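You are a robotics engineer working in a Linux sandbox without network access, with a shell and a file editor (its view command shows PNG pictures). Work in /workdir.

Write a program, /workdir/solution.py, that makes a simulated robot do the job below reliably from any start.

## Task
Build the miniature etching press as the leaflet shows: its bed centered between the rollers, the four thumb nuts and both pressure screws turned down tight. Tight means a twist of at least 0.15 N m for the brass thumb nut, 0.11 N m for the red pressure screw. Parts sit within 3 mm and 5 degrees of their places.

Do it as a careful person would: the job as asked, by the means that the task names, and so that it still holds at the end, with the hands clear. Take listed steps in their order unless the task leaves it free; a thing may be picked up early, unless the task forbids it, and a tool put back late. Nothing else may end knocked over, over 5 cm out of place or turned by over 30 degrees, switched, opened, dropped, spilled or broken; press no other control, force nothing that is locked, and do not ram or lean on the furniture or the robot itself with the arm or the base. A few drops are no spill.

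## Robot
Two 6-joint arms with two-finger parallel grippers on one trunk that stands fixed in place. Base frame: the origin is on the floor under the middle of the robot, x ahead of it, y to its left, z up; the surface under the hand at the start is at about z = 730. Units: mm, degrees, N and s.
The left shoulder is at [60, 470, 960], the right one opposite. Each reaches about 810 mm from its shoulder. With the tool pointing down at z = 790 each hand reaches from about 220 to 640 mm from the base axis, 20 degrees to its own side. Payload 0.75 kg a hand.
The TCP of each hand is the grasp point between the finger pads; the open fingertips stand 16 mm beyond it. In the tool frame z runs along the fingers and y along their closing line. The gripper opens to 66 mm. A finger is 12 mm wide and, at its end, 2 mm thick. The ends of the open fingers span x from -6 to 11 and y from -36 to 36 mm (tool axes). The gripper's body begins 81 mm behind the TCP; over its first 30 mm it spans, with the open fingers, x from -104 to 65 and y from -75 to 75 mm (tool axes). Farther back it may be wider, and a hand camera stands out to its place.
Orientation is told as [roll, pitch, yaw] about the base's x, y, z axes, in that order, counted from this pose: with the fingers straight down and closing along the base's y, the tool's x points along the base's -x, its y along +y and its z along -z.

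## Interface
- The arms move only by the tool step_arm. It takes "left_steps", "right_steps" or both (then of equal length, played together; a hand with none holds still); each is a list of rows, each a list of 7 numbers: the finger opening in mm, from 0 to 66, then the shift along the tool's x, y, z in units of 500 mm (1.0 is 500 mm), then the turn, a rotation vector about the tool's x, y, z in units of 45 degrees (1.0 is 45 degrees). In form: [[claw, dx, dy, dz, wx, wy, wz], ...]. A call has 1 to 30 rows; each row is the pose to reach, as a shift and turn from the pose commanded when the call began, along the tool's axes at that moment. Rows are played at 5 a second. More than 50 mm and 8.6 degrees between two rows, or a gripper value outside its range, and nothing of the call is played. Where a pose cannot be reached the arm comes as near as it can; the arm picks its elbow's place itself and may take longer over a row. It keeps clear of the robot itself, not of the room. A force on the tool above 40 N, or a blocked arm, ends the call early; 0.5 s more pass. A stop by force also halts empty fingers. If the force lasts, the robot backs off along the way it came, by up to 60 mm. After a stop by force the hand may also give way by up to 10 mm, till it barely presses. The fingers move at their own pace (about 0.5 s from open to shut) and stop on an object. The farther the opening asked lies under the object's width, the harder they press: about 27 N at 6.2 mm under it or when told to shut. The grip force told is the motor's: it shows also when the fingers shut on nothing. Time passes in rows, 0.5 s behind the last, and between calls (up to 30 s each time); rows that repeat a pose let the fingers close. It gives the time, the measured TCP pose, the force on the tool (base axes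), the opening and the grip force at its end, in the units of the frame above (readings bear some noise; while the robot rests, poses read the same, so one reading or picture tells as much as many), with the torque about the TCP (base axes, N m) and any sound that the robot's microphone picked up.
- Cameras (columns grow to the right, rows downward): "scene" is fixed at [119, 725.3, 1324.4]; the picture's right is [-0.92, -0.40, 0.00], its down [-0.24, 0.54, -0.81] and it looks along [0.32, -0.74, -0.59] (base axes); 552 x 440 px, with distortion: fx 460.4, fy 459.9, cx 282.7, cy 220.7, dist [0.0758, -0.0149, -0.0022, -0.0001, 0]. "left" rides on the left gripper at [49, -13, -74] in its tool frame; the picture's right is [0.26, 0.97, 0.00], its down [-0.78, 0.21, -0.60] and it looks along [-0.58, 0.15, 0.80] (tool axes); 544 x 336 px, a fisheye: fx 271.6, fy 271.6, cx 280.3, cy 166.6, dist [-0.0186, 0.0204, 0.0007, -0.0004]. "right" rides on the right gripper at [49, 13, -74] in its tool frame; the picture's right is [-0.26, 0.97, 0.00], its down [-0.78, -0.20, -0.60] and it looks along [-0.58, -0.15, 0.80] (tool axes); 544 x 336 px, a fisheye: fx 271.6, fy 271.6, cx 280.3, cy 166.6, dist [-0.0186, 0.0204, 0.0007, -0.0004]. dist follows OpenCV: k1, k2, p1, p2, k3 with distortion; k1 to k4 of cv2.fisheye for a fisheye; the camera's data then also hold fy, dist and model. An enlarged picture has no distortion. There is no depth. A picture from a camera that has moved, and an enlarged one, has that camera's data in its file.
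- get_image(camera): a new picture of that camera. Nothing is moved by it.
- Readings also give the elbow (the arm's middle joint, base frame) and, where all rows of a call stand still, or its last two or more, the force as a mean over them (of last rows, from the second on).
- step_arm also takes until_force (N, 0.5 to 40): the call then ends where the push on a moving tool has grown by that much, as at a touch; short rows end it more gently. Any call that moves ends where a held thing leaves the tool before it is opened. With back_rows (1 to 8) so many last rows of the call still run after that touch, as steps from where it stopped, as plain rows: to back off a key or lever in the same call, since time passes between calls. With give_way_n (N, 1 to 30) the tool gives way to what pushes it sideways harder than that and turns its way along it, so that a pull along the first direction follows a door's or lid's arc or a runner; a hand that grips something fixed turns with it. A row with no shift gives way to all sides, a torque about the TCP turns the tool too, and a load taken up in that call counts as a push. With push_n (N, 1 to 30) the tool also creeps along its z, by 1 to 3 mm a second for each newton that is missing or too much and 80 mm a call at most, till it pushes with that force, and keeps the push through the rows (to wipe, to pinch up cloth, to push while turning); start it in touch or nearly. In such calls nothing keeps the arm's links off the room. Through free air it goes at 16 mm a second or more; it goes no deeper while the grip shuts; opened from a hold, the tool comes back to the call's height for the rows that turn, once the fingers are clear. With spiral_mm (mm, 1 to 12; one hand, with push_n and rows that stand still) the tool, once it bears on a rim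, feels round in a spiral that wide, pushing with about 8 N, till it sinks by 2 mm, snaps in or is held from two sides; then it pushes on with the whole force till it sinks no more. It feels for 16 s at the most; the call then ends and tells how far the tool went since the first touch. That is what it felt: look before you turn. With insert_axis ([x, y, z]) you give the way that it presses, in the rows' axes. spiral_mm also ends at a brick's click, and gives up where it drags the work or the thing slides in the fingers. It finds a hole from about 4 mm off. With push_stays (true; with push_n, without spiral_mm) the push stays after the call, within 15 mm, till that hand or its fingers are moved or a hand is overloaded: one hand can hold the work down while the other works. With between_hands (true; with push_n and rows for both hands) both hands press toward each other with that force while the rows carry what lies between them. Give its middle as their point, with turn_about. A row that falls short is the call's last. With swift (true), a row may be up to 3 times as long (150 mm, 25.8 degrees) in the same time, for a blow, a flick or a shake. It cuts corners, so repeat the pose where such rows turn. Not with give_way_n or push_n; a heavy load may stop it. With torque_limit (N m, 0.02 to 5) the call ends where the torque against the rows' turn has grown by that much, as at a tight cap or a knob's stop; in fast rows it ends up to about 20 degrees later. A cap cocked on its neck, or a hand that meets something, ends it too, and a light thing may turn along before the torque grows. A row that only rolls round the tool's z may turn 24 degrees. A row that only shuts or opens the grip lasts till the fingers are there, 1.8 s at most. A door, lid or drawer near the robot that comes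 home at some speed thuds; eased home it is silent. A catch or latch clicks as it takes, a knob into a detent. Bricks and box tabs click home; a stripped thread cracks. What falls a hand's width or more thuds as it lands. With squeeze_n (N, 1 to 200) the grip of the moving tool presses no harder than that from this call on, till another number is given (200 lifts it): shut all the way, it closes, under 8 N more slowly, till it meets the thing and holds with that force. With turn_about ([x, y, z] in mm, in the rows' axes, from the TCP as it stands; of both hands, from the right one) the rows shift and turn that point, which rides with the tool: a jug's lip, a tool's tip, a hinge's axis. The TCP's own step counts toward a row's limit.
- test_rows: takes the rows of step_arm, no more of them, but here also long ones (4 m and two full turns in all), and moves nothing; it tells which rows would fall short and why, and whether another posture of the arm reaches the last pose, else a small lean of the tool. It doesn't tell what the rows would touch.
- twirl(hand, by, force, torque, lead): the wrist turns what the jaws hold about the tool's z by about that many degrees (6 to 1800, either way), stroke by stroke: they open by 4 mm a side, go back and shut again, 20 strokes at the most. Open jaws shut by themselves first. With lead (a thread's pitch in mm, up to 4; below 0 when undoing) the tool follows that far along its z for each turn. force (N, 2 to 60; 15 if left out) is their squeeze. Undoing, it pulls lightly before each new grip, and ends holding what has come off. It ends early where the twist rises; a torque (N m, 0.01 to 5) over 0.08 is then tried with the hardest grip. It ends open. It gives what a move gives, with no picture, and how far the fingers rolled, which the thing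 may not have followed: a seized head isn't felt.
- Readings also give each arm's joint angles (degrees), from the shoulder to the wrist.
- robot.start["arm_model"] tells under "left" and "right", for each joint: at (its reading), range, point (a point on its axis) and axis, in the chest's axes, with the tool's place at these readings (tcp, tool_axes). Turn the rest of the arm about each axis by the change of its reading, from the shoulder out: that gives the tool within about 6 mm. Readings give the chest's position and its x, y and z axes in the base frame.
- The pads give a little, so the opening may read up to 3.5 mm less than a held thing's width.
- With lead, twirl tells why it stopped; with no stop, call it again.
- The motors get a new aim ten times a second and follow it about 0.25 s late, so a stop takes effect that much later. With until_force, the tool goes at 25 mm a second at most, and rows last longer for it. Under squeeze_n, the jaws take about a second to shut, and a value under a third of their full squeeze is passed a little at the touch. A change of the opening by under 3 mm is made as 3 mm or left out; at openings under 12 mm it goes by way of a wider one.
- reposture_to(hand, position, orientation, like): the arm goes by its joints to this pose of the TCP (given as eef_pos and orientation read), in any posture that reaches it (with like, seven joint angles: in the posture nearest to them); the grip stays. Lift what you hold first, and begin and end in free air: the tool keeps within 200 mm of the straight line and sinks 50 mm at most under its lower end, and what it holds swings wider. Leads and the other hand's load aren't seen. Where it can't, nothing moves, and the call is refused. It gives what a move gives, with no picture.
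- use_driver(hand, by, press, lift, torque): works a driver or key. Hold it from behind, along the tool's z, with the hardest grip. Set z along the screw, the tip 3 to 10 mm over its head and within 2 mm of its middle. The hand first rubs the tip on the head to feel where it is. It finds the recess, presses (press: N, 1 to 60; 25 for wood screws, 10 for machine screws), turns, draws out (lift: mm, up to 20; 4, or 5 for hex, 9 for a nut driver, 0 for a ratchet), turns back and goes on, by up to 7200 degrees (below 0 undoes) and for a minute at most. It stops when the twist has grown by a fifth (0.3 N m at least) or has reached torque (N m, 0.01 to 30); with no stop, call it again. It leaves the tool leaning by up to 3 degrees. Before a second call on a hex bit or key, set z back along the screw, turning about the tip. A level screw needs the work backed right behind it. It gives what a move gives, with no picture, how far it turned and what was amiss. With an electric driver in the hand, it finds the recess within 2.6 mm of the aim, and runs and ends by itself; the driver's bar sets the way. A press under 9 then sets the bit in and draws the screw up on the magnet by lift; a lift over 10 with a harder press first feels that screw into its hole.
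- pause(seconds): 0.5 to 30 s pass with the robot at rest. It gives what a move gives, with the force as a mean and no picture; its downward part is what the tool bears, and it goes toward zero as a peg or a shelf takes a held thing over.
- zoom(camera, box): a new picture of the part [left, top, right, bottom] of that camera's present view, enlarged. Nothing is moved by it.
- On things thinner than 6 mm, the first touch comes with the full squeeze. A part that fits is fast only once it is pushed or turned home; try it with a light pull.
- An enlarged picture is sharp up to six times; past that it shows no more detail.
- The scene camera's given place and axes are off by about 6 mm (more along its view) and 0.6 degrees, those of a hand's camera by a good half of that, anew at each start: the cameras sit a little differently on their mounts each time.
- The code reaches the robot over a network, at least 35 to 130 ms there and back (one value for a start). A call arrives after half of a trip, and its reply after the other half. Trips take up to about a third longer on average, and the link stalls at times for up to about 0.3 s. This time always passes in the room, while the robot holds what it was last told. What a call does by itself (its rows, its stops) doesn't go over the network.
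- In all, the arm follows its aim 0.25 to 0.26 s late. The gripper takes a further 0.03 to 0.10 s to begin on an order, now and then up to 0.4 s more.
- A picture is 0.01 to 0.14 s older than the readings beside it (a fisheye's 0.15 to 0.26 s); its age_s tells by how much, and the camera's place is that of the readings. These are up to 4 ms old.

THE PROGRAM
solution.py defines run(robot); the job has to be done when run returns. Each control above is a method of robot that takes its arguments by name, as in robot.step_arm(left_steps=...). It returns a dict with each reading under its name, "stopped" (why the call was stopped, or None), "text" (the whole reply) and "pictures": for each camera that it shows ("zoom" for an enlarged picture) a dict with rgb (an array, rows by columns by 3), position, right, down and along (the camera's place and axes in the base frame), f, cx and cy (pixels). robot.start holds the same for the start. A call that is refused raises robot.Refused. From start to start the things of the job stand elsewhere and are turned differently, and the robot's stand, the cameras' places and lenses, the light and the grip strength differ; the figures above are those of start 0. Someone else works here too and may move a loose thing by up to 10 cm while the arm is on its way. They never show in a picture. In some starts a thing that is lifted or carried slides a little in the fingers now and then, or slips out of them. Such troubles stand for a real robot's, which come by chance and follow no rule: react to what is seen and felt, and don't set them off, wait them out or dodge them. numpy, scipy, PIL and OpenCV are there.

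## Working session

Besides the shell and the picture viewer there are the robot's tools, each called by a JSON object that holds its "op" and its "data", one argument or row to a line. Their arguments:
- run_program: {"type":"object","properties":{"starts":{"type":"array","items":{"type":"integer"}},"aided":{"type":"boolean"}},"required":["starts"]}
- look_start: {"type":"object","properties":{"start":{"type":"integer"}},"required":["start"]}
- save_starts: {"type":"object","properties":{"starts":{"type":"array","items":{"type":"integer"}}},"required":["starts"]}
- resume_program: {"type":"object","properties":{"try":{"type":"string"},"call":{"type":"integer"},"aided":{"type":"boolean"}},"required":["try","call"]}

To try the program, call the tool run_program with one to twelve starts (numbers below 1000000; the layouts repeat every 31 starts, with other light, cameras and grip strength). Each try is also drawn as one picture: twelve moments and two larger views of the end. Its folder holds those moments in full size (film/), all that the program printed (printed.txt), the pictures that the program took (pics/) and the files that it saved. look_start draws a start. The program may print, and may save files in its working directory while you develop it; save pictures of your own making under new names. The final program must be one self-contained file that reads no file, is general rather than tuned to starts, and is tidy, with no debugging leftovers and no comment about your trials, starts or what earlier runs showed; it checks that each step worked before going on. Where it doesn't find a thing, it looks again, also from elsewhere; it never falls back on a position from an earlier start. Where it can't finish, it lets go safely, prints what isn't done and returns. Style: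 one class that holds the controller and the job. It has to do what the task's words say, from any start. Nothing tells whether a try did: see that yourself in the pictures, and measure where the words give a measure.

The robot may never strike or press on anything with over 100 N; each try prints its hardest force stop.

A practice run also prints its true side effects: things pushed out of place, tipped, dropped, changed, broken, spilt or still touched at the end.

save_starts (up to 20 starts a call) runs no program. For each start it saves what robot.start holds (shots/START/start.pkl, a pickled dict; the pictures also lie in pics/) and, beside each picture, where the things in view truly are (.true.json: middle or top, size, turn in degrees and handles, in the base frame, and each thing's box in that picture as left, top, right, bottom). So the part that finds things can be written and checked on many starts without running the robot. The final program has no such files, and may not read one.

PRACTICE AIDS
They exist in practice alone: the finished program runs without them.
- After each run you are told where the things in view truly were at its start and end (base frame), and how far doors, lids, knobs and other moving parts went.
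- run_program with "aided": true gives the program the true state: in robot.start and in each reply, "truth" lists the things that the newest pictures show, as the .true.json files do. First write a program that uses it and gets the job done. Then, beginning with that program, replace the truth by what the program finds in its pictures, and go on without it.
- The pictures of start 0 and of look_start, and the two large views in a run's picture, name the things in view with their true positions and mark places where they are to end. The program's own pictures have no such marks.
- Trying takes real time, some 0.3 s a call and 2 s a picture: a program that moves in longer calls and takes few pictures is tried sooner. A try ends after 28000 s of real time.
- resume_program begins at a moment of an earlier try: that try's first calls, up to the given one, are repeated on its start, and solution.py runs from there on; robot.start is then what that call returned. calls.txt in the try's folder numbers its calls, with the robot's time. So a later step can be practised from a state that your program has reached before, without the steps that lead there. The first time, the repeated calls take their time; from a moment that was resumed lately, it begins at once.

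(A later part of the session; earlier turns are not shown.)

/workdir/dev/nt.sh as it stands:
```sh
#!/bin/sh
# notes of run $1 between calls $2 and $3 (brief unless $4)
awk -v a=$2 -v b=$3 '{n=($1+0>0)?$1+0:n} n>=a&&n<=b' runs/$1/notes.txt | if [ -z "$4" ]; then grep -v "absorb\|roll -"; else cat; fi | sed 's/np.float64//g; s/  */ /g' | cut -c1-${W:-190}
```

{"op": "run_program", "data": {
  "starts": [2,4,7,10,86,61],
  "aided": true
}}

```text
start 2: the program ran to its end; ended at 2011 s after 1351 calls; force stops 0; side effects: none; picture: runs/061_start2/film.png
truly, at the start (base frame, mm): handwheel roller middle [479.0, -266.0, 755.0], turned -80.0 degrees; miniature press bed middle [483.0, 119.0, 734.0], turned -97.0 degrees; plain steel roller middle [544.0, -244.0, 755.0], turned -80.0 degrees; brass lower bearing middle [427.0, 202.0, 739.0], turned 143.0 degrees; black upper bearing middle [582.0, 249.0, 741.0], turned -118.0 degrees; press bridge middle [310.0, -46.0, 736.0], turned -52.0 degrees; brass lower bearing middle [308.0, 102.0, 739.0], turned -155.0 degrees; black upper bearing middle [637.0, 230.0, 741.0], turned 53.0 degrees; press bridge middle [511.0, 324.0, 736.0], turned 50.0 degrees; brass thumb nut middle [321.0, -177.0, 737.0], turned -97.0 degrees; brass thumb nut middle [346.0, -254.0, 737.0], turned -89.0 degrees; red pressure screw middle [522.0, -380.0, 758.0], turned -82.0 degrees; brass thumb nut middle [346.0, -307.0, 737.0], turned -69.0 degrees; brass thumb nut middle [272.0, -365.0, 737.0], turned 101.0 degrees; red pressure screw middle [528.0, -432.0, 758.0], turned -82.0 degrees; miniature press frame middle [465.0, -70.0, 782.0], turned -90.0 degrees
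truly, at the end (base frame, mm): handwheel roller middle [315.0, -35.0, 760.0], turned -94.0 degrees; miniature press bed middle [315.0, -27.0, 777.0], turned -94.0 degrees; plain steel roller middle [316.0, -26.0, 794.0], turned -94.0 degrees; brass lower bearing middle [319.0, 16.0, 757.0], turned 86.0 degrees; black upper bearing middle [313.0, -68.0, 797.0], turned -94.0 degrees; press bridge middle [312.0, -68.0, 818.0], turned -94.0 degrees; brass lower bearing middle [313.0, -68.0, 757.0], turned -94.0 degrees; black upper bearing middle [319.0, 15.0, 797.0], turned 86.0 degrees; press bridge middle [318.0, 15.0, 818.0], turned 86.0 degrees; brass thumb nut middle [349.0, 13.0, 829.0], turned 57.0 degrees; brass thumb nut middle [289.0, 18.0, 829.0], turned 161.0 degrees; red pressure screw middle [312.0, -68.0, 831.0], turned -1.0 degrees; brass thumb nut middle [283.0, -66.0, 829.0], turned -57.0 degrees; brass thumb nut middle [343.0, -70.0, 829.0], turned -178.0 degrees; red pressure screw middle [318.0, 15.0, 831.0], turned 52.0 degrees; screw block middle [526.0, -407.0, 741.0], turned -82.0 degrees
285 DROP handwheel roller 81
288 once more: slip
354 DROP bed 107
357 once more: slip
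427 DROP plain roller 90
430 once more: slip
1080 DROP pressure screw 60
1083 once more: slip

start 4: the program ran to its end; ended at 3780 s after 2846 calls; force stops 0; side effects: ep screw1 is still touched; picture: runs/061_start4/film.png
truly, at the start (base frame, mm): handwheel roller middle [406.0, -129.0, 755.0], turned -123.0 degrees; miniature press bed middle [385.0, 214.0, 734.0], turned -59.0 degrees; plain steel roller middle [469.0, -157.0, 755.0], turned -123.0 degrees; brass lower bearing middle [368.0, 325.0, 739.0], turned -176.0 degrees; black upper bearing middle [525.0, 357.0, 741.0], turned 113.0 degrees; press bridge middle [229.0, 309.0, 736.0], turned 101.0 degrees; brass lower bearing middle [563.0, 248.0, 739.0], turned 159.0 degrees; black upper bearing middle [268.0, 374.0, 741.0], turned 120.0 degrees; press bridge middle [562.0, 87.0, 736.0], turned -3.0 degrees; brass thumb nut middle [227.0, -67.0, 737.0], turned -114.0 degrees; brass thumb nut middle [312.0, -106.0, 737.0], turned 97.0 degrees; red pressure screw middle [458.0, -303.0, 758.0], turned -118.0 degrees; brass thumb nut middle [258.0, -143.0, 737.0], turned -107.0 degrees; brass thumb nut middle [209.0, -239.0, 737.0], turned -91.0 degrees; red pressure screw middle [433.0, -349.0, 758.0], turned -118.0 degrees; roller rest middle [441.0, -137.0, 743.0], turned -123.0 degrees
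truly, at the end (base frame, mm): handwheel roller middle [315.0, -11.0, 760.0], turned -85.0 degrees; miniature press bed middle [314.0, -1.0, 777.0], turned 95.0 degrees; plain steel roller middle [313.0, -1.0, 794.0], turned -85.0 degrees; brass lower bearing middle [310.0, 41.0, 757.0], turned -85.0 degrees; black upper bearing middle [317.0, -43.0, 797.0], turned 95.0 degrees; press bridge middle [317.0, -43.0, 818.0], turned -85.0 degrees; black upper bearing middle [310.0, 41.0, 797.0], turned 95.0 degrees; press bridge middle [310.0, 41.0, 818.0], turned -85.0 degrees; brass thumb nut middle [347.0, -40.0, 829.0], turned -174.0 degrees; brass thumb nut middle [340.0, 44.0, 829.0], turned -178.0 degrees; red pressure screw middle [317.0, -43.0, 831.0], turned -40.0 degrees; brass thumb nut middle [280.0, 38.0, 829.0], turned 156.0 degrees; brass thumb nut middle [287.0, -45.0, 829.0], turned 161.0 degrees; red pressure screw middle [432.0, -354.0, 820.0], turned -176.0 degrees; screw block middle [446.0, -326.0, 741.0], turned -118.0 degrees; roller rest middle [436.0, -142.0, 743.0], turned -122.0 degrees
138 once more: a pose was out of reach
271 DROP handwheel roller 76
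274 once more: slip
338 DROP bed 97
341 once more: slip
397 DROP plain roller 69
400 once more: slip
540 once more: no plain roller can be found
596 once more: the grasp missed
675 once more: the grasp missed
945 once more: no plain roller can be found
976 once more: the grasp missed
1118 once more: no plain roller can be found
1383 once more: no plain roller can be found
1413 once more: the grasp missed
1438 once more: the grasp missed
2062 once more: the thumb nut is not where it was
2145 DROP pressure screw 60
2148 once more: slip
2240 once more: the screw block can't be seen
2247 once more: the frame can't be seen
2260 once more: the frame can't be seen
2362 once more: the pressure screw doesn't go in
2448 once more: the pressure screw doesn't go in
2549 once more: the frame can't be seen
2625 once more: the pressure screw doesn't go in
2716 once more: the pressure screw doesn't go in
2729 once more: the frame can't be seen
Stopped: the frame can't be seen. Not done: turn down a pressure screw.
2827 once more: the pressure screw doesn't go in
2833 once more: the screw block can't be seen
2846 once more: the screw block can't be seen
The right hand is not clear: the screw block can't be seen.

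start 7: the program ran to its end; ended at 2038 s after 1382 calls; force stops 0; side effects: none; picture: runs/061_start7/film.png
truly, at the start (base frame, mm): handwheel roller middle [572.0, -225.0, 755.0], turned -90.0 degrees; miniature press bed middle [525.0, 167.0, 734.0], turned -93.0 degrees; plain steel roller middle [640.0, -215.0, 755.0], turned -90.0 degrees; brass lower bearing middle [595.0, 275.0, 739.0], turned 38.0 degrees; black upper bearing middle [680.0, 246.0, 741.0], turned -134.0 degrees; press bridge middle [334.0, 172.0, 736.0], turned -29.0 degrees; brass lower bearing middle [426.0, 87.0, 739.0], turned 95.0 degrees; black upper bearing middle [708.0, 188.0, 741.0], turned 70.0 degrees; press bridge middle [521.0, 353.0, 736.0], turned -176.0 degrees; brass thumb nut middle [483.0, -180.0, 737.0], turned -81.0 degrees; brass thumb nut middle [338.0, -112.0, 737.0], turned -81.0 degrees; red pressure screw middle [492.0, -306.0, 758.0], turned -88.0 degrees; brass thumb nut middle [440.0, -123.0, 737.0], turned -51.0 degrees; brass thumb nut middle [418.0, -242.0, 737.0], turned -157.0 degrees; red pressure screw middle [494.0, -358.0, 758.0], turned -88.0 degrees; miniature press frame middle [515.0, -20.0, 782.0], turned -90.0 degrees
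truly, at the end (base frame, mm): handwheel roller middle [315.0, -35.0, 759.0], turned -89.0 degrees; miniature press bed middle [315.0, -26.0, 776.0], turned -90.0 degrees; plain steel roller middle [314.0, -25.0, 793.0], turned -89.0 degrees; brass lower bearing middle [315.0, 17.0, 756.0], turned 91.0 degrees; black upper bearing middle [315.0, -68.0, 796.0], turned 91.0 degrees; press bridge middle [315.0, -67.0, 817.0], turned -90.0 degrees; brass lower bearing middle [316.0, -67.0, 756.0], turned 91.0 degrees; black upper bearing middle [314.0, 16.0, 796.0], turned -89.0 degrees; press bridge middle [314.0, 16.0, 817.0], turned -90.0 degrees; brass thumb nut middle [285.0, -68.0, 827.0], turned -61.0 degrees; brass thumb nut middle [344.0, 17.0, 828.0], turned 19.0 degrees; red pressure screw middle [315.0, -67.0, 830.0], turned -7.0 degrees; brass thumb nut middle [284.0, 16.0, 827.0], turned -152.0 degrees; brass thumb nut middle [345.0, -67.0, 828.0], turned -80.0 degrees; red pressure screw middle [314.0, 16.0, 830.0], turned -52.0 degrees; screw block middle [493.0, -331.0, 741.0], turned -87.0 degrees
240 DROP handwheel roller 96
243 once more: slip
311 DROP bed 92
314 once more: slip
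327 once more: the bed is not where it was
356 once more: the bed has turned in the fingers
399 once more: the bed has turned in the fingers
431 once more: the bed has turned in the fingers
470 once more: the bed has turned in the fingers
505 once more: the bed has turned in the fingers
543 once more: the bed has turned in the fingers
585 once more: the bed has turned in the fingers
649 DROP plain roller 95
652 once more: slip
1188 DROP pressure screw 93
1191 once more: slip

start 10: the program ran to its end; ended at 1869 s after 1217 calls; force stops 0; side effects: none; picture: runs/061_start10/film.png
truly, at the start (base frame, mm): handwheel roller middle [500.0, -240.0, 755.0], turned -99.0 degrees; miniature press bed middle [507.0, 84.0, 734.0], turned -81.0 degrees; plain steel roller middle [569.0, -240.0, 755.0], turned -99.0 degrees; brass lower bearing middle [309.0, -88.0, 739.0], turned -121.0 degrees; black upper bearing middle [661.0, 258.0, 741.0], turned 45.0 degrees; press bridge middle [328.0, 42.0, 736.0], turned -149.0 degrees; brass lower bearing middle [397.0, 311.0, 739.0], turned 174.0 degrees; black upper bearing middle [350.0, 118.0, 741.0], turned 113.0 degrees; press bridge middle [572.0, 222.0, 736.0], turned -87.0 degrees; brass thumb nut middle [417.0, -241.0, 737.0], turned -23.0 degrees; brass thumb nut middle [303.0, -169.0, 737.0], turned -81.0 degrees; red pressure screw middle [428.0, -369.0, 758.0], turned -71.0 degrees; brass thumb nut middle [299.0, -271.0, 737.0], turned -106.0 degrees; brass thumb nut middle [349.0, -250.0, 737.0], turned -114.0 degrees; red pressure screw middle [445.0, -418.0, 758.0], turned -71.0 degrees; miniature press frame middle [465.0, -70.0, 782.0], turned -90.0 degrees
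truly, at the end (base frame, mm): handwheel roller middle [309.0, -24.0, 760.0], turned -92.0 degrees; miniature press bed middle [310.0, -16.0, 777.0], turned -93.0 degrees; plain steel roller middle [310.0, -14.0, 794.0], turned -93.0 degrees; brass lower bearing middle [308.0, -57.0, 757.0], turned -92.0 degrees; black upper bearing middle [312.0, 27.0, 797.0], turned 88.0 degrees; press bridge middle [312.0, 26.0, 818.0], turned -93.0 degrees; brass lower bearing middle [311.0, 27.0, 757.0], turned -92.0 degrees; black upper bearing middle [308.0, -57.0, 797.0], turned 87.0 degrees; press bridge middle [308.0, -58.0, 818.0], turned -93.0 degrees; brass thumb nut middle [282.0, 28.0, 829.0], turned -100.0 degrees; brass thumb nut middle [342.0, 25.0, 829.0], turned 72.0 degrees; red pressure screw middle [308.0, -58.0, 831.0], turned 7.0 degrees; brass thumb nut middle [337.0, -59.0, 829.0], turned -41.0 degrees; brass thumb nut middle [278.0, -56.0, 829.0], turned -102.0 degrees; red pressure screw middle [312.0, 26.0, 831.0], turned 59.0 degrees; screw block middle [438.0, -394.0, 741.0], turned -72.0 degrees
295 DROP handwheel roller 84
298 once more: slip
364 DROP bed 107
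367 once more: slip
424 DROP plain roller 64
427 once more: slip
984 DROP pressure screw 80
987 once more: slip
1087 once more: no pressure screw can be found

start 86: the program ran to its end; ended at 1985 s after 1353 calls; force stops 0; side effects: none; picture: runs/061_start86/film.png
truly, at the start (base frame, mm): handwheel roller middle [627.0, -179.0, 755.0], turned -67.0 degrees; miniature press bed middle [550.0, 184.0, 734.0], turned -87.0 degrees; plain steel roller middle [685.0, -143.0, 755.0], turned -67.0 degrees; brass lower bearing middle [668.0, 251.0, 739.0], turned -118.0 degrees; black upper bearing middle [714.0, 363.0, 741.0], turned -88.0 degrees; press bridge middle [414.0, 99.0, 736.0], turned 23.0 degrees; brass lower bearing middle [465.0, 265.0, 739.0], turned -158.0 degrees; black upper bearing middle [647.0, 355.0, 741.0], turned -139.0 degrees; press bridge middle [395.0, 18.0, 736.0], turned 73.0 degrees; brass thumb nut middle [422.0, -81.0, 737.0], turned -151.0 degrees; brass thumb nut middle [369.0, -38.0, 737.0], turned -92.0 degrees; red pressure screw middle [553.0, -320.0, 758.0], turned -114.0 degrees; brass thumb nut middle [507.0, -85.0, 737.0], turned -67.0 degrees; brass thumb nut middle [495.0, -185.0, 737.0], turned -93.0 degrees; red pressure screw middle [533.0, -367.0, 758.0], turned -114.0 degrees; miniature press frame middle [565.0, 30.0, 782.0], turned -90.0 degrees
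truly, at the end (base frame, mm): handwheel roller middle [360.0, 18.0, 759.0], turned -85.0 degrees; miniature press bed middle [359.0, 27.0, 776.0], turned -85.0 degrees; plain steel roller middle [359.0, 27.0, 792.0], turned 95.0 degrees; brass lower bearing middle [356.0, 70.0, 756.0], turned -85.0 degrees; black upper bearing middle [356.0, 69.0, 796.0], turned 95.0 degrees; press bridge middle [356.0, 69.0, 817.0], turned 94.0 degrees; brass lower bearing middle [363.0, -13.0, 756.0], turned 95.0 degrees; black upper bearing middle [362.0, -14.0, 796.0], turned -85.0 degrees; press bridge middle [362.0, -13.0, 817.0], turned 95.0 degrees; brass thumb nut middle [385.0, 72.0, 828.0], turned -122.0 degrees; brass thumb nut middle [392.0, -11.0, 828.0], turned -32.0 degrees; red pressure screw middle [362.0, -13.0, 830.0], turned -34.0 degrees; brass thumb nut middle [325.0, 67.0, 827.0], turned -103.0 degrees; brass thumb nut middle [332.0, -16.0, 827.0], turned -69.0 degrees; red pressure screw middle [355.0, 69.0, 830.0], turned -72.0 degrees; screw block middle [543.0, -344.0, 741.0], turned -114.0 degrees
326 DROP handwheel roller 110
329 once more: slip
393 DROP bed 59
396 once more: slip
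443 once more: the plain roller is out of reach
459 DROP plain roller 55
462 once more: slip
635 STOP step_arm stopped in row 8 (left hand): the held thing left the tool; the commanded pose is now the measured one
635 once more: stopped in row 8 (left hand): the held thing left the tool; the commanded pose is now the measured one
1120 DROP pressure screw 93
1123 once more: slip

start 61: the program ran to its end; ended at 2763 s after 2030 calls; force stops 0; side effects: none; picture: runs/061_start61/film.png
truly, at the start (base frame, mm): handwheel roller middle [569.0, -89.0, 755.0], turned -91.0 degrees; miniature press bed middle [483.0, 301.0, 734.0], turned -59.0 degrees; plain steel roller middle [637.0, -80.0, 755.0], turned -91.0 degrees; brass lower bearing middle [528.0, 418.0, 739.0], turned -101.0 degrees; black upper bearing middle [351.0, 354.0, 741.0], turned -2.0 degrees; press bridge middle [434.0, 527.0, 736.0], turned 89.0 degrees; brass lower bearing middle [618.0, 264.0, 739.0], turned -164.0 degrees; black upper bearing middle [369.0, 452.0, 741.0], turned 92.0 degrees; press bridge middle [639.0, 367.0, 736.0], turned 54.0 degrees; brass thumb nut middle [495.0, -33.0, 737.0], turned -102.0 degrees; brass thumb nut middle [481.0, 28.0, 737.0], turned -121.0 degrees; red pressure screw middle [516.0, -103.0, 739.0], turned 114.0 degrees; brass thumb nut middle [371.0, -121.0, 737.0], turned 76.0 degrees; brass thumb nut middle [438.0, -44.0, 737.0], turned -169.0 degrees; red pressure screw middle [495.0, -296.0, 739.0], turned 75.0 degrees; miniature press frame middle [515.0, 130.0, 782.0], turned -90.0 degrees
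truly, at the end (base frame, mm): handwheel roller middle [330.0, -26.0, 759.0], turned -80.0 degrees; miniature press bed middle [326.0, -16.0, 776.0], turned 100.0 degrees; plain steel roller middle [327.0, -17.0, 793.0], turned -80.0 degrees; brass lower bearing middle [321.0, 25.0, 756.0], turned -80.0 degrees; black upper bearing middle [335.0, -57.0, 796.0], turned -80.0 degrees; press bridge middle [320.0, 27.0, 817.0], turned 100.0 degrees; black upper bearing middle [320.0, 26.0, 796.0], turned 100.0 degrees; press bridge middle [334.0, -57.0, 817.0], turned 100.0 degrees; brass thumb nut middle [305.0, -62.0, 827.0], turned 31.0 degrees; brass thumb nut middle [349.0, 31.0, 828.0], turned 167.0 degrees; red pressure screw middle [320.0, 27.0, 830.0], turned -38.0 degrees; brass thumb nut middle [290.0, 21.0, 827.0], turned -54.0 degrees; brass thumb nut middle [364.0, -52.0, 829.0], turned -79.0 degrees; red pressure screw middle [334.0, -57.0, 830.0], turned 138.0 degrees; screw block middle [483.0, -137.0, 741.0], turned -72.0 degrees
120 STOP step_arm stopped in row 2 (left hand): the held thing left the tool; the commanded pose is now the measured one
124 once more: stopped in row 2 (left hand): the held thing left the tool; the commanded pose is now the measured one
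189 once more: the thumb nut is not where it was
366 DROP handwheel roller 103
369 once more: slip
432 DROP bed 81
435 once more: slip
488 once more: the bed isn't down in its place
544 DROP plain roller 90
547 once more: slip
577 once more: the fingers met something
624 once more: the plain roller is out of reach
687 once more: the plain roller isn't down in its place
1231 once more: the thumb nut is not where it was
1242 once more: the thumb nut is not where it was
1376 once more: the pressure screw is not where it was
1502 DROP pressure screw 92
1505 once more: slip
1668 STOP step_arm stopped in row 3 (right hand): the held thing left the tool; the commanded pose is now the measured one
1668 once more: stopped in row 3 (right hand): the held thing left the tool; the commanded pose is now the measured one
1741 once more: the pressure screw is out of reach
1899 once more: the pressure screw is out of reach
```

```bash
cd /workdir; W=160 dev/nt.sh 061_start4 2140 2290 | grep -v "hop err" | head -90
```

```text
2141 see pressure screw s0.61 n213 t1.00 b0.00 [ 0.59 0.15 -1.03 0.79 0.33 6.99]
2142 sink 12.1 short 0.2 moved [ -0.49 0.36 -11.91] F [1.0, 0.7, 2.0]
2144 rise 40 [ 0.81 -0.32 40.11]
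2145 held pressure s0.64 n284 change [ 0.62 -0.38 -1.12 -0.4 -0.56 0. ] pos [-0.13 -0.38 30.23] w 24.5
2145 #### DROP pressure screw 24.332990223825504
2148 ==== MARK dropped t 2646.0
2148 !!!! FAILED RuntimeError('slip') t 2646.0 ['screw_on', 'fetch', 'take']
2151 rise 56 [ 0.62 -0.29 56.94]
2155 id -pressure s0.67 n162 b0.04 i0.97 t0.96 w0.57 [ 538.83 -410.56 737.5 ]
2159 id +pressure s0.66 n304 b0.12 i0.94 t0.71 w1.00 [ 536.21 -409.67 737.5 ]
2159 -- take right pressure screw [ 461.04 -306.85 758. ] cost 0.0 tilt 0 t 2655.9
2162 see pressure screw s0.77 n148 t0.98 b0.00 [ 0.81 5.98 -0.64 -0.61 -0.4 1.22]
2165 see pressure screw s0.61 n216 t0.99 b0.00 [-1. 1.45 1.29 0.36 0.82 -0.19]
2167 see pressure screw s0.63 n212 t0.98 b0.00 [ 0.02 -0.26 0.01 0.44 0.64 0.01]
2169 see pressure screw s0.61 n212 t0.99 b0.00 [ 0.2 0.21 0.21 0.43 0.1 -0.14]
2170 sink 12.7 short -0.0 moved [ 0.15 0.23 -12.79] F [0.2, 1.2, 2.6]
2172 rise 40 [ 0.4 -0.36 40.36]
2173 held pressure s0.61 n288 change [ 0.62 -0.29 -0.72 -0.37 -0.74 0. ] pos [ 1.01 -0.29 29.57] w 24.5
2173 -- insert right pressure screw [ 0. -42. 101.] t 2677.1
2177 held pressure s0.63 n287 change [-0.04 -0.09 0.27 -0.3 -0.09 -0.01] pos [ 1.05 -0.38 29.3 ] w 24.5
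2178 see frame s0.77 n202 t0.86 b0.00 [ 2.28 3.6 3.11 1.07 -0.49 -0.07]
2180 held pressure s0.64 n288 change [-0.14 0.11 0.06 0.3 0.31 0.01] pos [ 1.19 -0.27 29.25] w 24.5
2181 see frame s0.82 n192 t1.00 b0.00 [-1.03 -0.04 -0.17 0.14 -0.12 0.39]
2183 sink 7.0 short -0.0 moved [ 0.09 0.24 -7.05] F [0.2, 0.8, 3.5]
2184 sink 5.7 short -0.4 moved [-0.23 0.53 -6.06] F [-1.3, 0.6, 3.5]
2184 inserted [-0.41 0.73 6.11 0.09 -0.05 0. ]
2185 roll 190 op 21 () 0.08 t 2697 tip [ -0.5 -42.87 119.5 ] left 1 F [-0.5, 0.1, 8.9] Mz 0.18 w 25.0 14.9 
2187 see_seated True s0.64 pressure screw [ -0.39 -41.62 106.81] tilt 0.4
2188 roll 299 op 21 () 0.08 t 2706 tip [ -0.52 -41.23 117.89] left 2 F [-1.8, -3.3, 1.3] Mz 0.12 w 24.8 14.3 
2190 see_seated True s0.63 pressure screw [ -0.21 -41.23 106.34] tilt 0.3
2191 roll 298 op 21 () 0.08 t 2715 tip [ -0.42 -41.51 117.11] left 2 F [0.2, 0.6, 1.0] Mz 0.14 w 24.8 14.5 
2193 see_seated True s0.65 pressure screw [ -0.46 -41.35 105.64] tilt 0.6
2194 roll 298 op 21 () 0.08 t 2725 tip [ -0.44 -41.9 116.82] left 1 F [-0.2, -0.7, -0.1] Mz 0.09 w 24.8 14.1 
2196 see_seated True s0.65 pressure screw [ -0.21 -41.54 105.03] tilt 0.9
2197 roll 299 op 21 () 0.08 t 2735 tip [ -0.35 -41.79 116.51] left 1 F [-1.7, -1.1, 0.4] Mz 0.12 w 24.8 14.6 
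2199 see_seated True s0.60 pressure screw [ -0.3 -41.77 104.06] tilt 0.8
2200 roll 299 op 21 () 0.08 t 2745 tip [ -0.68 -42.13 116. ] left 1 F [1.2, 2.7, 2.2] Mz 0.11 w 24.8 16.9 
2202 see_seated True s0.64 pressure screw [ -0.84 -41.57 103.1 ] tilt 0.5
2203 roll 299 op 21 () 0.08 t 2755 tip [ -0.45 -41.8 115.31] left 1 F [0.2, 0.1, -1.1] Mz 0.16 w 24.8 16.5 
2205 see_seated True s0.60 pressure screw [ -0.21 -42.04 103.07] tilt 0.9
2206 roll 298 op 21 () 0.08 t 2763 tip [ -2.16 -41.42 115.28] left 97 F [-1.8, -1.0, 0.2] Mz -0.3 w 25.0 15.8 stopped in row 11 (right hand): the torque grew by
2208 see_seated True s0.65 pressure screw [ -0.47 -41.79 101.89] tilt 0.8
2209 roll 6 op 39 (4,) t 2767 tip [ -2.5 -40.88 115.22] left 296 F [0.1, 1.4, 0.7] Mz 0.14 w 38.8 0.0 
2210 roll 6 op 39 (4,) t 2768 tip [ -1.73 -41.13 115.49] left 289 F [0.2, -1.1, -0.2] Mz 0.1 w 38.8 0.1 
2211 roll 6 op 39 (4,) t 2770 tip [ -2.07 -41.66 115.49] left 283 F [0.1, -1.0, -0.7] Mz 0.1 w 38.8 0.0 
2212 roll 6 op 21 (4,) t 2771 tip [ -2. -41.58 115.46] left 278 F [-1.0, -1.5, -0.1] Mz 0.21 w 24.8 14.8 
2213 roll 6 op 21 (4,) t 2772 tip [ -1.61 -41.44 115.43] left 272 F [1.3, 0.8, 0.1] Mz 0.26 w 24.8 14.6 
2214 roll 6 op 21 (4,) t 2773 tip [ -2.28 -41.13 115.45] left 266 F [0.0, 0.4, -0.6] Mz 0.32 w 24.8 14.6 
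2215 roll 6 op 21 (4,) t 2775 tip [ -2.11 -40.99 115.4 ] left 260 F [0.3, -0.1, 0.5] Mz 0.23 w 25.0 15.0 
2216 roll 6 op 21 (4,) t 2776 tip [ -2.46 -40.77 115.34] left 254 F [-1.5, -1.4, -0.5] Mz 0.22 w 24.8 14.4 
2217 roll 6 op 21 (4,) t 2777 tip [ -2.09 -40.53 115.29] left 248 F [2.9, 5.6, 1.2] Mz 0.26 w 24.8 14.3 
2218 roll 6 op 21 (4,) t 2778 tip [ -2.49 -40.08 115.07] left 242 F [1.4, 2.3, 0.7] Mz 0.3 w 24.8 14.7 
2219 tighten True pressure screw 21.1 idle [0.14 0.1 0.1 ] [0.1 0.15 0.21 0.12 0.11 0.15 0.19]
2220 rise 40 [-0.42 -0.75 46.84]
2221 see frame s0.83 n225 t1.00 b0.00 [ 1.1 -1.46 -0.04 -0.96 -0.51 -0.57]
2222 see_seated True s0.61 pressure screw [ 0.29 -43.3 101.9 ] tilt 1.4
2222 seated 1 pressure screw [ 0.29 -1.3 0.9 ] 1.4 TRUE [ 0.3 -42.2 101. ]
2222 ==== MARK screw_on pressure screw t 2781.3
2222 -- take right pressure screw [ 536.21 -409.67 737.5 ] cost 6.3 tilt 33 t 2781.3
2225 see pressure screw s0.66 n156 t0.98 b0.00 [-0.44 -2.64 3.59 -0.71 0.52 0.16]
2228 see pressure screw s0.55 n212 t0.94 b0.00 [-0.44 0.34 0.97 0.21 1.33 0.39]
2230 see pressure screw s0.55 n212 t0.94 b0.00 [ 0.03 -0.36 -0.87 -0.19 0.05 0.01]
2232 sink 20.2 short -0.0 moved [ -0.59 0.36 -20.25] F [-5.6, -2.0, 3.6]
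2234 rise 40 [ 3.36 -0.56 41.51]
2235 held pressure s0.52 n225 change [-0.1 -0.04 -0.75 -0.28 0.43 0.11] pos [-8.27 0.04 24.64] w 24.5
2235 -- aside pressure screw
2235 -- insert right pressure screw [-26. 0. 28.] t 2802.8
2239 held pressure s0.59 n221 change [ 0.11 0.1 -0.66 -0.07 -0.01 0.03] pos [-8.62 -0.06 25.21] w 24.5
2240 !!!! FAILED RuntimeError("the screw block can't be seen") t 2808.8 ['screw_on', 'fetch', 'relay', 'put_aside', 'put_aside', 'insert', 'insert']
2242 rise 89 [ 1.2 -0.69 90.42]
2242 -- insert right pressure screw [ 0. 42. 101.] t 2813.1
2246 held pressure s0.60 n220 change [-0.04 0.13 0.08 0.39 -0.29 -0.16] pos [-8.6 -0.18 25.13] w 24.5
2247 NOT SEEN frame s1.00 n24 t1.00 b0.00 [-1.05 -0.32 -0.33 0.07 0.36 0.83]
2247 see frame s0.93 n33 t1.00 b0.00 [-1.72 0.01 -1.4 -0.33 0.5 11.64]
2247 !!!! FAILED RuntimeError("the frame can't be seen") t 2817.7 ['screw_on', 'insert', 'insert']
2249 rise 15 [-0.17 -0.22 14.35]
2254 see frame s0.82 n233 t0.96 b0.00 [ 1.3 1.02 -0.81 -0.43 -0.69 7.67]
2254 -- insert right pressure screw [ 0. 42. 101.] t 2827.4
2259 held pressure s0.57 n223 change [-0.17 0.13 -0.3 0.15 0.52 -0.06] pos [-8.92 -0.32 25.24] w 24.5
2260 see frame s0.87 n27 t0.85 b0.00 [ 0.11 -2.59 0.01 -0.06 0.18 1.15]
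2260 see frame s0.87 n27 t0.85 b0.00 [ 0.56 -2.53 0.01 -0.07 0.18 11.15]
2260 !!!! FAILED RuntimeError("the frame can't be seen") t 2834.2 ['screw_on', 'insert', 'insert']
2262 rise 18 [-0.66 -0.88 16.88]
2262 -- aside pressure screw
2262 -- insert right pressure screw [-26. 0. 28.] t 2837.6
2266 held pressure s0.58 n218 change [ 0.34 -0.03 -0.16 -0.07 -1. 0.03] pos [-8.77 -0.29 25.59] w 24.5
2267 NOT SEEN screw block s1.00 n25 t1.00 b0.00 [-11. -3.86 0.98 -0. 0. 0.09]
2269 rise 89 [ 0.43 -0.48 90.8 ]
2269 -- insert right pressure screw [ 0. 42. 101.] t 2846.9
2273 held pressure s0.56 n219 change [-0.07 0.05 0.16 0.17 0.02 -0.07] pos [-8.71 -0.34 25.42] w 24.5
```

```bash
cd /workdir; W=160 dev/nt.sh 061_start4 397 700 | grep -v "hop err" | head -70
```

```text
397 held plain rol s0.73 n141 change [-0.29 -0.24 -2.15 -0.38 0. -0.07] pos [ 2.97 -0.29 13.55] w 25.2
397 #### DROP plain roller 32.69898240980456
400 ==== MARK dropped t 515.7
400 !!!! FAILED RuntimeError('slip') t 515.7 ['lay', 'fetch', 'take']
403 rise 79 [ 0.37 -1.29 79.19]
409 see roller rest s0.71 n460 t1.00 b0.00 [ 2.09 0.79 2.8 5.28 -0.39 -0.61]
410 see frame s0.82 n190 t0.91 b0.00 [-5.77 -6.97 -5.93 -1.1 0.96 -0.28]
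411 NOT SEEN plain roller s0.40 n109 t0.00 b0.04 [ 1.05 13.12 1.06 -0.01 -0.3 -179.94]
411 NOT SEEN plain roller s0.42 n123 t0.00 b0.16 [ 2.12 -17.41 0.87 0.19 0.17 90.11]
411 NOT SEEN plain roller s0.30 n98 t0.00 b0.00 [ 11.7 -11.5 3.2 -0.44 -0.63 109.81]
411 NOT SEEN plain roller s0.36 n100 t0.02 b0.00 [ -9.19 -15.08 0.66 0.04 0.04 89.86]
411 NOT SEEN plain roller s0.34 n42 t0.05 b0.00 [ 6.76 16.73 0.41 -0.01 -0.15 177.11]
411 NOT SEEN plain roller s0.52 n29 t0.14 b0.00 [ 2.25 12.29 -0.8 -0.31 -0.01 9.02]
411 NOT SEEN plain roller s0.38 n40 t0.02 b0.10 [ 8.83 -8.64 6.55 0.18 0.28 114.72]
415 id -plain rol s0.40 n149 b0.32 i0.71 t0.39 w0.97 [ 507.69 -214.07 743. ]
418 see roller rest s0.72 n343 t0.85 b0.13 [-1.41 6.41 -0.37 -0.97 0.04 0.32]
419 see frame s0.82 n313 t0.78 b0.00 [-0.55 1.19 -1.23 -0.03 0.09 -0.3 ]
420 NOT SEEN plain roller s0.43 n89 t0.00 b0.00 [10.75 0.61 -3.67 -0.09 -0. 0.04]
420 NOT SEEN plain roller s0.42 n89 t0.00 b0.00 [ -4.51 0.85 0.39 -0.01 -0.19 179.9 ]
420 NOT SEEN plain roller s0.24 n86 t0.00 b0.10 [ 2.85 -8.55 -0.46 -0.79 -0.03 0.26]
420 NOT SEEN plain roller s0.32 n86 t0.02 b0.09 [14.84 -8.47 -2.19 -0.85 0. 0.32]
420 NOT SEEN plain roller s0.37 n81 t0.19 b0.00 [16.98 0.95 -1.19 -0.12 -0.02 13.71]
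420 NOT SEEN plain roller s0.43 n78 t0.38 b0.00 [ 13.6 5.65 1.49 0.04 0.82 177.41]
420 NOT SEEN plain roller s0.44 n78 t0.38 b0.00 [ -3.34 5.43 0.93 0.1 2.22 177.27]
425 id -plain rol s0.06 n122 b0.94 i0.75 t0.00 w0.99 [528.98 -42.55 743. ]
428 see roller rest s0.74 n530 t0.96 b0.04 [ 1.45 3.99 5.48 0.06 -2.32 0. ]
429 see frame s0.88 n138 t0.89 b0.00 [-2.75 0.09 -5.17 0.11 0.55 0.22]
429 JUMP right frame score 0.88 chi 15.8 inn [-2.35 0.03 -5.17 0.12 0.55 -0.09] [ 1.96 0.84 -0.37 -4.65 -0.31 2.93] [313.75 -1.94 4.95]
429 JUMP right frame score 0.88 chi 15.8 inn [-2.35 0.03 -5.17 0.12 0.55 -0.09] [ 1.96 0.84 -0.37 -4.65 -0.31 2.93] [313.75 -1.94 4.95]
430 NOT SEEN plain roller s0.40 n116 t0.00 b0.09 [ 0.86 11.36 -3.14 0.03 0.77 179.87]
430 NOT SEEN plain roller s0.48 n97 t0.00 b0.20 [ 1.52 -12. 6.26 -1.32 -1.21 90.61]
430 NOT SEEN plain roller s0.36 n84 t0.00 b0.00 [ 7.23 -12.5 5.4 -0.49 -0.45 90.25]
430 NOT SEEN plain roller s0.37 n85 t0.00 b0.00 [ -9.64 -14.28 2.1 -0.55 -0.65 90.37]
430 NOT SEEN plain roller s0.47 n35 t0.00 b0.00 [ 0.84 -17.27 7.82 0.05 0.08 111.85]
430 NOT SEEN plain roller s0.36 n39 t0.00 b0.00 [ -7.9 -17.1 3.5 -0.15 -0.24 111.69]
430 NOT SEEN plain roller s0.29 n56 t0.00 b0.21 [-5.78 6.82 -4.98 -0.77 0. -0.59]
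440 id -plain rol s0.32 n42 b0.57 i0.00 t0.19 w0.76 [201.68 -97.14 743. ]
458 id -plain rol s0.41 n145 b0.33 i0.94 t0.39 w0.96 [ 507.44 -213.03 743. ]
462 id -plain rol s0.56 n152 b0.37 i1.00 t0.13 w0.84 [ 504.83 -211.81 743. ]
465 see roller rest s0.71 n476 t1.00 b0.00 [-0.67 -0.02 0.69 4.09 -0.22 -0.05]
466 see frame s0.83 n190 t0.91 b0.00 [-6.71 -3.88 -4.07 -0.53 1.41 -0.04]
467 NOT SEEN plain roller s0.39 n110 t0.00 b0.05 [ 3.83 11.56 0.17 0.01 -0. 0.1 ]
467 NOT SEEN plain roller s0.41 n104 t0.00 b0.04 [ -13.17 10.93 -2. -0. -0.03 -179.9 ]
467 NOT SEEN plain roller s0.31 n107 t0.00 b0.00 [ 14.12 -12.16 4.55 -0.35 -0.56 110.44]
467 NOT SEEN plain roller s0.37 n107 t0.06 b0.00 [ -6.4 -16.31 0.77 -0.02 -0.02 89.99]
467 NOT SEEN plain roller s0.51 n38 t0.11 b0.00 [16.8 12.89 3.95 -0.13 -0.01 -0.63]
467 see plain roller s0.58 n36 t0.14 b0.00 [ 4.6 13.78 -0.57 -0. -0.06 176.11]
467 NOT SEEN plain roller s0.49 n47 t0.13 b0.02 [ 12.05 -11.89 8.77 0.44 0.68 114.93]
496 id -plain rol s0.66 n158 b0.32 i1.00 t0.20 w0.92 [ 505.25 -210.12 743. ]
499 see roller rest s0.69 n376 t0.87 b0.12 [ 1.7 5.24 -0.84 -0.66 0.52 0.19]
500 see frame s0.83 n357 t0.82 b0.00 [ 0.64 1.91 -1.79 0.07 -0.21 -0.17]
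501 NOT SEEN plain roller s0.41 n108 t0.00 b0.00 [ 9.68 -0.84 -0.04 -0. -0.08 179.88]
501 NOT SEEN plain roller s0.41 n107 t0.00 b0.00 [ -7.14 -0.86 0.48 -0.01 -0.28 179.85]
501 NOT SEEN plain roller s0.22 n100 t0.00 b0.08 [ -6.39 -10.19 1.17 -0.53 -0.02 0.36]
501 NOT SEEN plain roller s0.31 n77 t0.12 b0.00 [10.73 -2.61 -0.49 0.56 0.07 18.84]
501 NOT SEEN plain roller s0.46 n71 t0.31 b0.00 [14.82 3.12 -2.02 0.24 0.03 13.33]
501 NOT SEEN plain roller s0.46 n71 t0.31 b0.00 [-2.17 3.16 -2.17 0.25 0.03 13.33]
501 NOT SEEN plain roller s0.42 n93 t0.15 b0.01 [-11.65 -1.18 -2.33 1.11 0.05 3.04]
527 id -plain rol s0.59 n153 b0.35 i0.99 t0.17 w0.90 [ 508.09 -214.53 743. ]
533 see roller rest s0.72 n551 t0.97 b0.03 [ 0.34 2.35 6.35 -0.09 -2.64 0.04]
534 see frame s0.89 n34 t1.00 b0.00 [-3.77 0.54 -0.27 0.45 0.13 0.17]
534 see frame s0.89 n34 t1.00 b0.00 [-3.81 -0.12 -0.27 0.44 0.17 10.17]
535 NOT SEEN plain roller s0.39 n119 t0.00 b0.24 [-1.77 5.96 -3.68 -0.85 0. 0.16]
535 NOT SEEN plain roller s0.44 n96 t0.00 b0.20 [ 1.02 -11.82 6. -1.38 -1.51 91.14]
535 NOT SEEN plain roller s0.36 n73 t0.04 b0.04 [ 5.9 -19.41 8.57 -0.24 -0.34 105.27]
535 NOT SEEN plain roller s0.43 n66 t0.02 b0.02 [ 0.61 -16.65 6.85 -0.28 -0.4 112.93]
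535 NOT SEEN plain roller s0.41 n61 t0.03 b0.08 [17.62 7.01 7.78 -0.49 -0. -0.93]
535 NOT SEEN plain roller s0.37 n59 t0.00 b0.10 [ 5.23 6.49 0.14 -0.29 -0. -0.89]
535 NOT SEEN plain roller s0.43 n46 t0.00 b0.02 [-6.46 5.82 -6.36 -0.86 0. 0.32]
539 see frame s0.88 n365 t0.90 b0.00 [-3.75 -0.52 -5.87 -0.19 0.96 0.16]
```

```bash
cd /workdir; W=170 dev/nt.sh 061_start4 540 1480 | grep -v "hop err\|NOT SEEN\|see frame\|see roller rest\|rise" | head -90; cat mont.py; cd runs/061_start4; python3 ../../mont.py ../../pics/a.png 4 .7 v0415.jpg v0458.jpg v0462.jpg v0496.jpg v0527.jpg v2239.jpg v2246.jpg v2247.jpg
```

```text
540 see_seated False s0.00 plain roller [ 0. 0. 64.2] tilt 0.0
540 !!!! FAILED RuntimeError('no plain roller can be found') t 653.7 ['lay', 'fetch']
553 id -plain rol s0.28 n43 b0.42 i0.65 t0.00 w0.24 [ 540.18 -119.5 743. ]
554 id -plain rol s0.64 n102 b0.34 i0.80 t0.16 w0.57 [ 499.73 -206.87 743. ]
563 id -plain rol s0.40 n148 b0.30 i0.72 t0.39 w0.96 [ 507.73 -211.5 743. ]
574 id -plain rol s0.05 n122 b0.95 i0.75 t0.00 w0.99 [527.41 -42.29 743. ]
579 see plain roller s0.58 n33 t0.00 b0.00 [ 7.24 -8.56 7.21 -0.26 -0.46 118.81]
579 -- take right plain roller [ 484.8 -177.57 764.21] cost 0.0 tilt 0 t 688.8
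595 sink 21.6 short 2.4 moved [ 0.57 1.37 -19.19] F [-2.5, -1.1, 12.4]
596 !!!! FAILED RuntimeError('the grasp missed') t 716.7 ['lay', 'fetch', 'take', 'take', 'take', 'grip']
603 id -plain rol s0.53 n103 b0.16 i0.87 t0.15 w0.59 [ 517.18 -203.72 743. ]
607 JUMP right frame score 0.82 chi 14.8 inn [-7.04 -4.62 -4.82 -0.92 1.36 -0.08] [ 2.15 0.72 -0.52 -5.03 -0.26 2.97] [313.21 -2.21 5.05]
607 JUMP right frame score 0.82 chi 14.8 inn [-7.04 -4.62 -4.82 -0.92 1.36 -0.08] [ 2.15 0.72 -0.52 -5.03 -0.26 2.97] [313.21 -2.21 5.05]
613 id -plain rol s0.44 n153 b0.33 i0.88 t0.40 w0.99 [ 513.67 -201.88 743. ]
622 id -plain rol s0.70 n92 b0.21 i0.88 t0.12 w0.52 [ 515.27 -207.57 743. ]
623 id -plain rol s0.31 n44 b0.36 i0.64 t0.45 w0.25 [ 596.46 -240.97 743. ]
638 id -plain rol s0.34 n40 b0.57 i0.00 t0.17 w0.73 [199.47 -96.76 743. ]
656 id -plain rol s0.46 n146 b0.45 i0.91 t0.42 w0.87 [ 514.05 -201.9 743. ]
664 see plain roller s0.57 n50 t0.10 b0.00 [ 14.35 -8.57 7.09 -0.08 -0.13 116.21]
664 -- take right plain roller [ 484.33 -192.18 764.09] cost 0.0 tilt 0 t 779.1
674 sink 21.5 short 0.5 moved [ 0.55 0.77 -20.99] F [0.6, 0.9, 3.9]
675 !!!! FAILED RuntimeError('the grasp missed') t 801.3 ['lay', 'fetch', 'take', 'take', 'take', 'grip']
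684 id +bridge s0.82 n240 b0.00 i1.00 t0.84 w1.00 [227.67 309.67 735. ]
685 id -thumb nut s0.59 n48 b0.10 i0.63 t0.90 w0.98 [ 211.81 -240.76 737. ]
686 id -thumb nut s0.80 n74 b0.00 i0.94 t1.00 w0.69 [ 261.31 -143.98 737. ]
687 id -thumb nut s0.61 n24 b0.08 i0.68 t0.54 w0.22 [429.85 -66.8 737. ]
691 id -screw blo s0.44 n188 b0.12 i0.88 t0.37 w0.99 [181.02 377.32 730. ]
692 id -upper bea s0.20 n54 b0.69 i0.00 t0.00 w0.90 [199.61 -97.29 741. ]
693 id +upper bea s0.79 n341 b0.18 i1.00 t0.53 w1.00 [267.41 373.96 741. ]
694 id +upper bea s0.90 n471 b0.01 i0.99 t0.72 w1.00 [526.87 357.61 741. ]
698 id -bridge s0.37 n14 b1.00 i0.66 t0.00 w0.08 [563.71 56.76 735. ]
702 id +roller re s0.62 n217 b0.02 i0.92 t0.97 w1.00 [ 438.5 -151.26 730. ]
703 id -thumb nut s0.45 n77 b0.08 i1.00 t0.48 w0.51 [569.35 83.81 737. ]
709 id +thumb nut s0.79 n111 b0.00 i0.96 t0.98 w0.99 [ 211.8 -244.2 737. ]
710 id +thumb nut s0.86 n152 b0.00 i0.96 t1.00 w0.99 [ 259.59 -146.85 737. ]
714 id -screw blo s0.69 n61 b0.10 i1.00 t0.70 w0.26 [ 455.62 -302.57 730. ]
715 id -screw blo s0.44 n188 b0.06 i0.88 t0.42 w0.99 [ 185.05 -335.92 730. ]
716 id +pressure s0.74 n155 b0.00 i0.99 t0.74 w0.78 [ 462.16 -304.39 758. ]
717 id -thumb nut s0.21 n97 b0.00 i0.50 t0.71 w0.61 [ 480.5 -294.33 737. ]
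718 id -thumb nut s0.13 n106 b0.31 i0.68 t0.25 w0.99 [ 182.21 -426.34 737. ]
719 id +thumb nut s0.84 n151 b0.00 i0.98 t0.99 w0.99 [ 312.78 -110.02 737. ]
723 id +screw blo s0.92 n214 b0.00 i1.00 t0.95 w0.90 [ 444.43 -327.35 730. ]
724 id -plain rol s0.65 n154 b0.27 i0.99 t0.38 w0.91 [ 516.23 -204.06 743. ]
725 id -bridge s0.49 n138 b0.09 i0.94 t0.83 w0.99 [555.95 64.01 735. ]
726 id +pressure s0.76 n152 b0.00 i0.99 t1.00 w0.96 [ 432.61 -350.28 758. ]
727 id +thumb nut s0.82 n152 b0.00 i0.97 t1.00 w0.99 [ 498.15 -441.39 737. ]
731 id +bridge s0.88 n242 b0.00 i0.99 t0.90 w1.00 [561.08 88.87 735. ]
765 id -plain rol s0.41 n84 b0.30 i0.77 t0.74 w0.48 [ 669.01 -146.33 743. ]
766 id -plain rol s0.30 n152 b0.49 i0.86 t0.37 w0.90 [ 512.94 -202.07 743. ]
797 id -plain rol s0.43 n152 b0.43 i0.97 t0.33 w0.99 [ 516.58 -202.74 743. ]
809 id -plain rol s0.42 n101 b0.23 i0.71 t0.45 w0.57 [ 534.18 -200.2 743. ]
819 id -plain rol s0.48 n144 b0.28 i0.95 t0.42 w0.94 [ 516.6 -202.24 743. ]
829 id -plain rol s0.49 n110 b0.27 i0.82 t0.22 w0.62 [ 514.1 -205.34 743. ]
830 id -plain rol s0.17 n59 b0.69 i0.64 t0.24 w0.33 [ 610.32 -245.87 743. ]
845 id -plain rol s0.22 n43 b0.51 i0.24 t0.28 w0.78 [200.49 -96.45 743. ]
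863 id -plain rol s0.64 n150 b0.27 i0.99 t0.43 w0.88 [ 516.1 -202.04 743. ]
900 id -plain rol s0.42 n85 b0.29 i0.77 t0.72 w0.49 [ 666.99 -145.7 743. ]
901 id -plain rol s0.32 n154 b0.49 i0.87 t0.34 w0.92 [ 511.01 -200.45 743. ]
932 id -plain rol s0.43 n144 b0.43 i0.98 t0.31 w0.94 [ 515.94 -204.13 743. ]
945 see_seated False s0.00 plain roller [ 0. 0. 64.2] tilt 0.0
945 !!!! FAILED RuntimeError('no plain roller can be found') t 1058.9 ['lay', 'fetch']
958 id -plain rol s0.42 n114 b0.14 i0.93 t0.30 w0.65 [ 511.44 -201.35 743. ]
963 see plain roller s0.63 n70 t0.21 b0.11 [ 10.32 -12.05 7.01 0.35 0.55 118.58]
963 -- take right plain roller [ 481.8 -189.72 764.01] cost 0.0 tilt 1 t 1075.9
975 sink 21.9 short 0.3 moved [ 1.76 -1.19 -21.67] F [0.1, -0.1, 5.1]
976 !!!! FAILED RuntimeError('the grasp missed') t 1098.9 ['lay', 'fetch', 'take', 'take', 'take', 'grip']
983 id -plain rol s0.66 n54 b0.00 i0.65 t0.70 w0.31 [ 539.87 -191.22 743. ]
993 id -plain rol s0.59 n117 b0.15 i0.96 t0.30 w0.70 [ 514.15 -184.33 743. ]
1002 id -plain rol s0.71 n143 b0.27 i0.94 t0.20 w0.85 [ 517.89 -190.22 743. ]
1017 id -plain rol s0.31 n40 b0.57 i0.00 t0.20 w0.73 [201.19 -95.6 743. ]
1024 id -plain rol s0.80 n17 b0.00 i0.89 t0.41 w0.46 [ 517.41 -195.03 743. ]
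1036 id -plain rol s0.56 n160 b0.42 i1.00 t0.18 w0.90 [ 519.48 -186.51 743. ]
1043 JUMP right frame score 0.81 chi 17.1 inn [-8.56 -5.76 -5.53 -0.88 1.6 0. ] [ 2.3 0.77 -0.55 -4.91 -0.4 3.11] [312.76 -0.65 4.99]
1043 JUMP right frame score 0.81 chi 17.1 inn [-8.56 -5.76 -5.53 -0.88 1.6 0. ] [ 2.3 0.77 -0.55 -4.91 -0.4 3.11] [312.76 -0.65 4.99]
1073 id -plain rol s0.41 n84 b0.30 i0.77 t0.73 w0.48 [ 664.83 -145.48 743. ]
1074 id -plain rol s0.61 n166 b0.32 i1.00 t0.11 w0.97 [ 516.46 -186.63 743. ]
1105 id -plain rol s0.80 n151 b0.35 i1.00 t0.13 w0.98 [ 518.62 -189.88 743. ]
1118 see_seated False s0.00 plain roller [ 0. 0. 64.2] tilt 0.0
1118 !!!! FAILED RuntimeError('no plain roller can be found') t 1238.1 ['lay', 'fetch']
1126 id +bridge s0.84 n240 b0.00 i1.00 t0.85 w1.00 [224.42 308.68 735. ]
1127 id -thumb nut s0.28 n82 b0.26 i0.67 t0.73 w0.77 [ 262.08 -139.57 737. ]
1128 id -thumb nut s0.26 n61 b0.43 i0.54 t0.51 w0.98 [ 212.56 -236.2 737. ]
1129 id -thumb nut s0.19 n108 b0.50 i0.01 t0.07 w0.99 [437.54 -67.3 737. ]
1133 id -screw blo s0.44 n188 b0.12 i0.88 t0.42 w0.99 [180.18 374.71 730. ]
1134 id -upper bea s0.20 n59 b0.69 i0.00 t0.00 w0.98 [200.35 -99.4 741. ]
1135 id +upper bea s0.79 n341 b0.19 i0.99 t0.52 w1.00 [266.56 371.84 741. ]
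1136 id +upper bea s0.89 n404 b0.00 i0.99 t0.72 w1.00 [524.71 356.03 741. ]
1140 id -bridge s0.25 n22 b1.00 i0.71 t0.00 w0.12 [563.34 52.87 735. ]
1144 id +roller re s0.61 n216 b0.01 i0.91 t0.97 w1.00 [ 436.18 -154.59 730. ]
1150 id +thumb nut s0.85 n153 b0.00 i0.97 t1.00 w0.99 [ 259.38 -142.58 737. ]
import sys
from PIL import Image
def mont(files,out,cols=2,scale=1.0):
    ims=[Image.open(f).convert('RGB') for f in files]
    ims=[i.resize((int(i.width*scale),int(i.height*scale)),Image.LANCZOS) for i in ims]
    w=max(i.width for i in ims);h=max(i.height for i in ims)
    rows=(len(ims)+cols-1)//cols
    M=Image.new('RGB',(w*cols,h*rows))
    for k,i in enumerate(ims): M.paste(i,((k%cols)*w,(k//cols)*h))
    M.save(out)
if __name__=='__main__':
    mont(sys.argv[4:],sys.argv[1],int(sys.argv[2]),float(sys.argv[3]))
```

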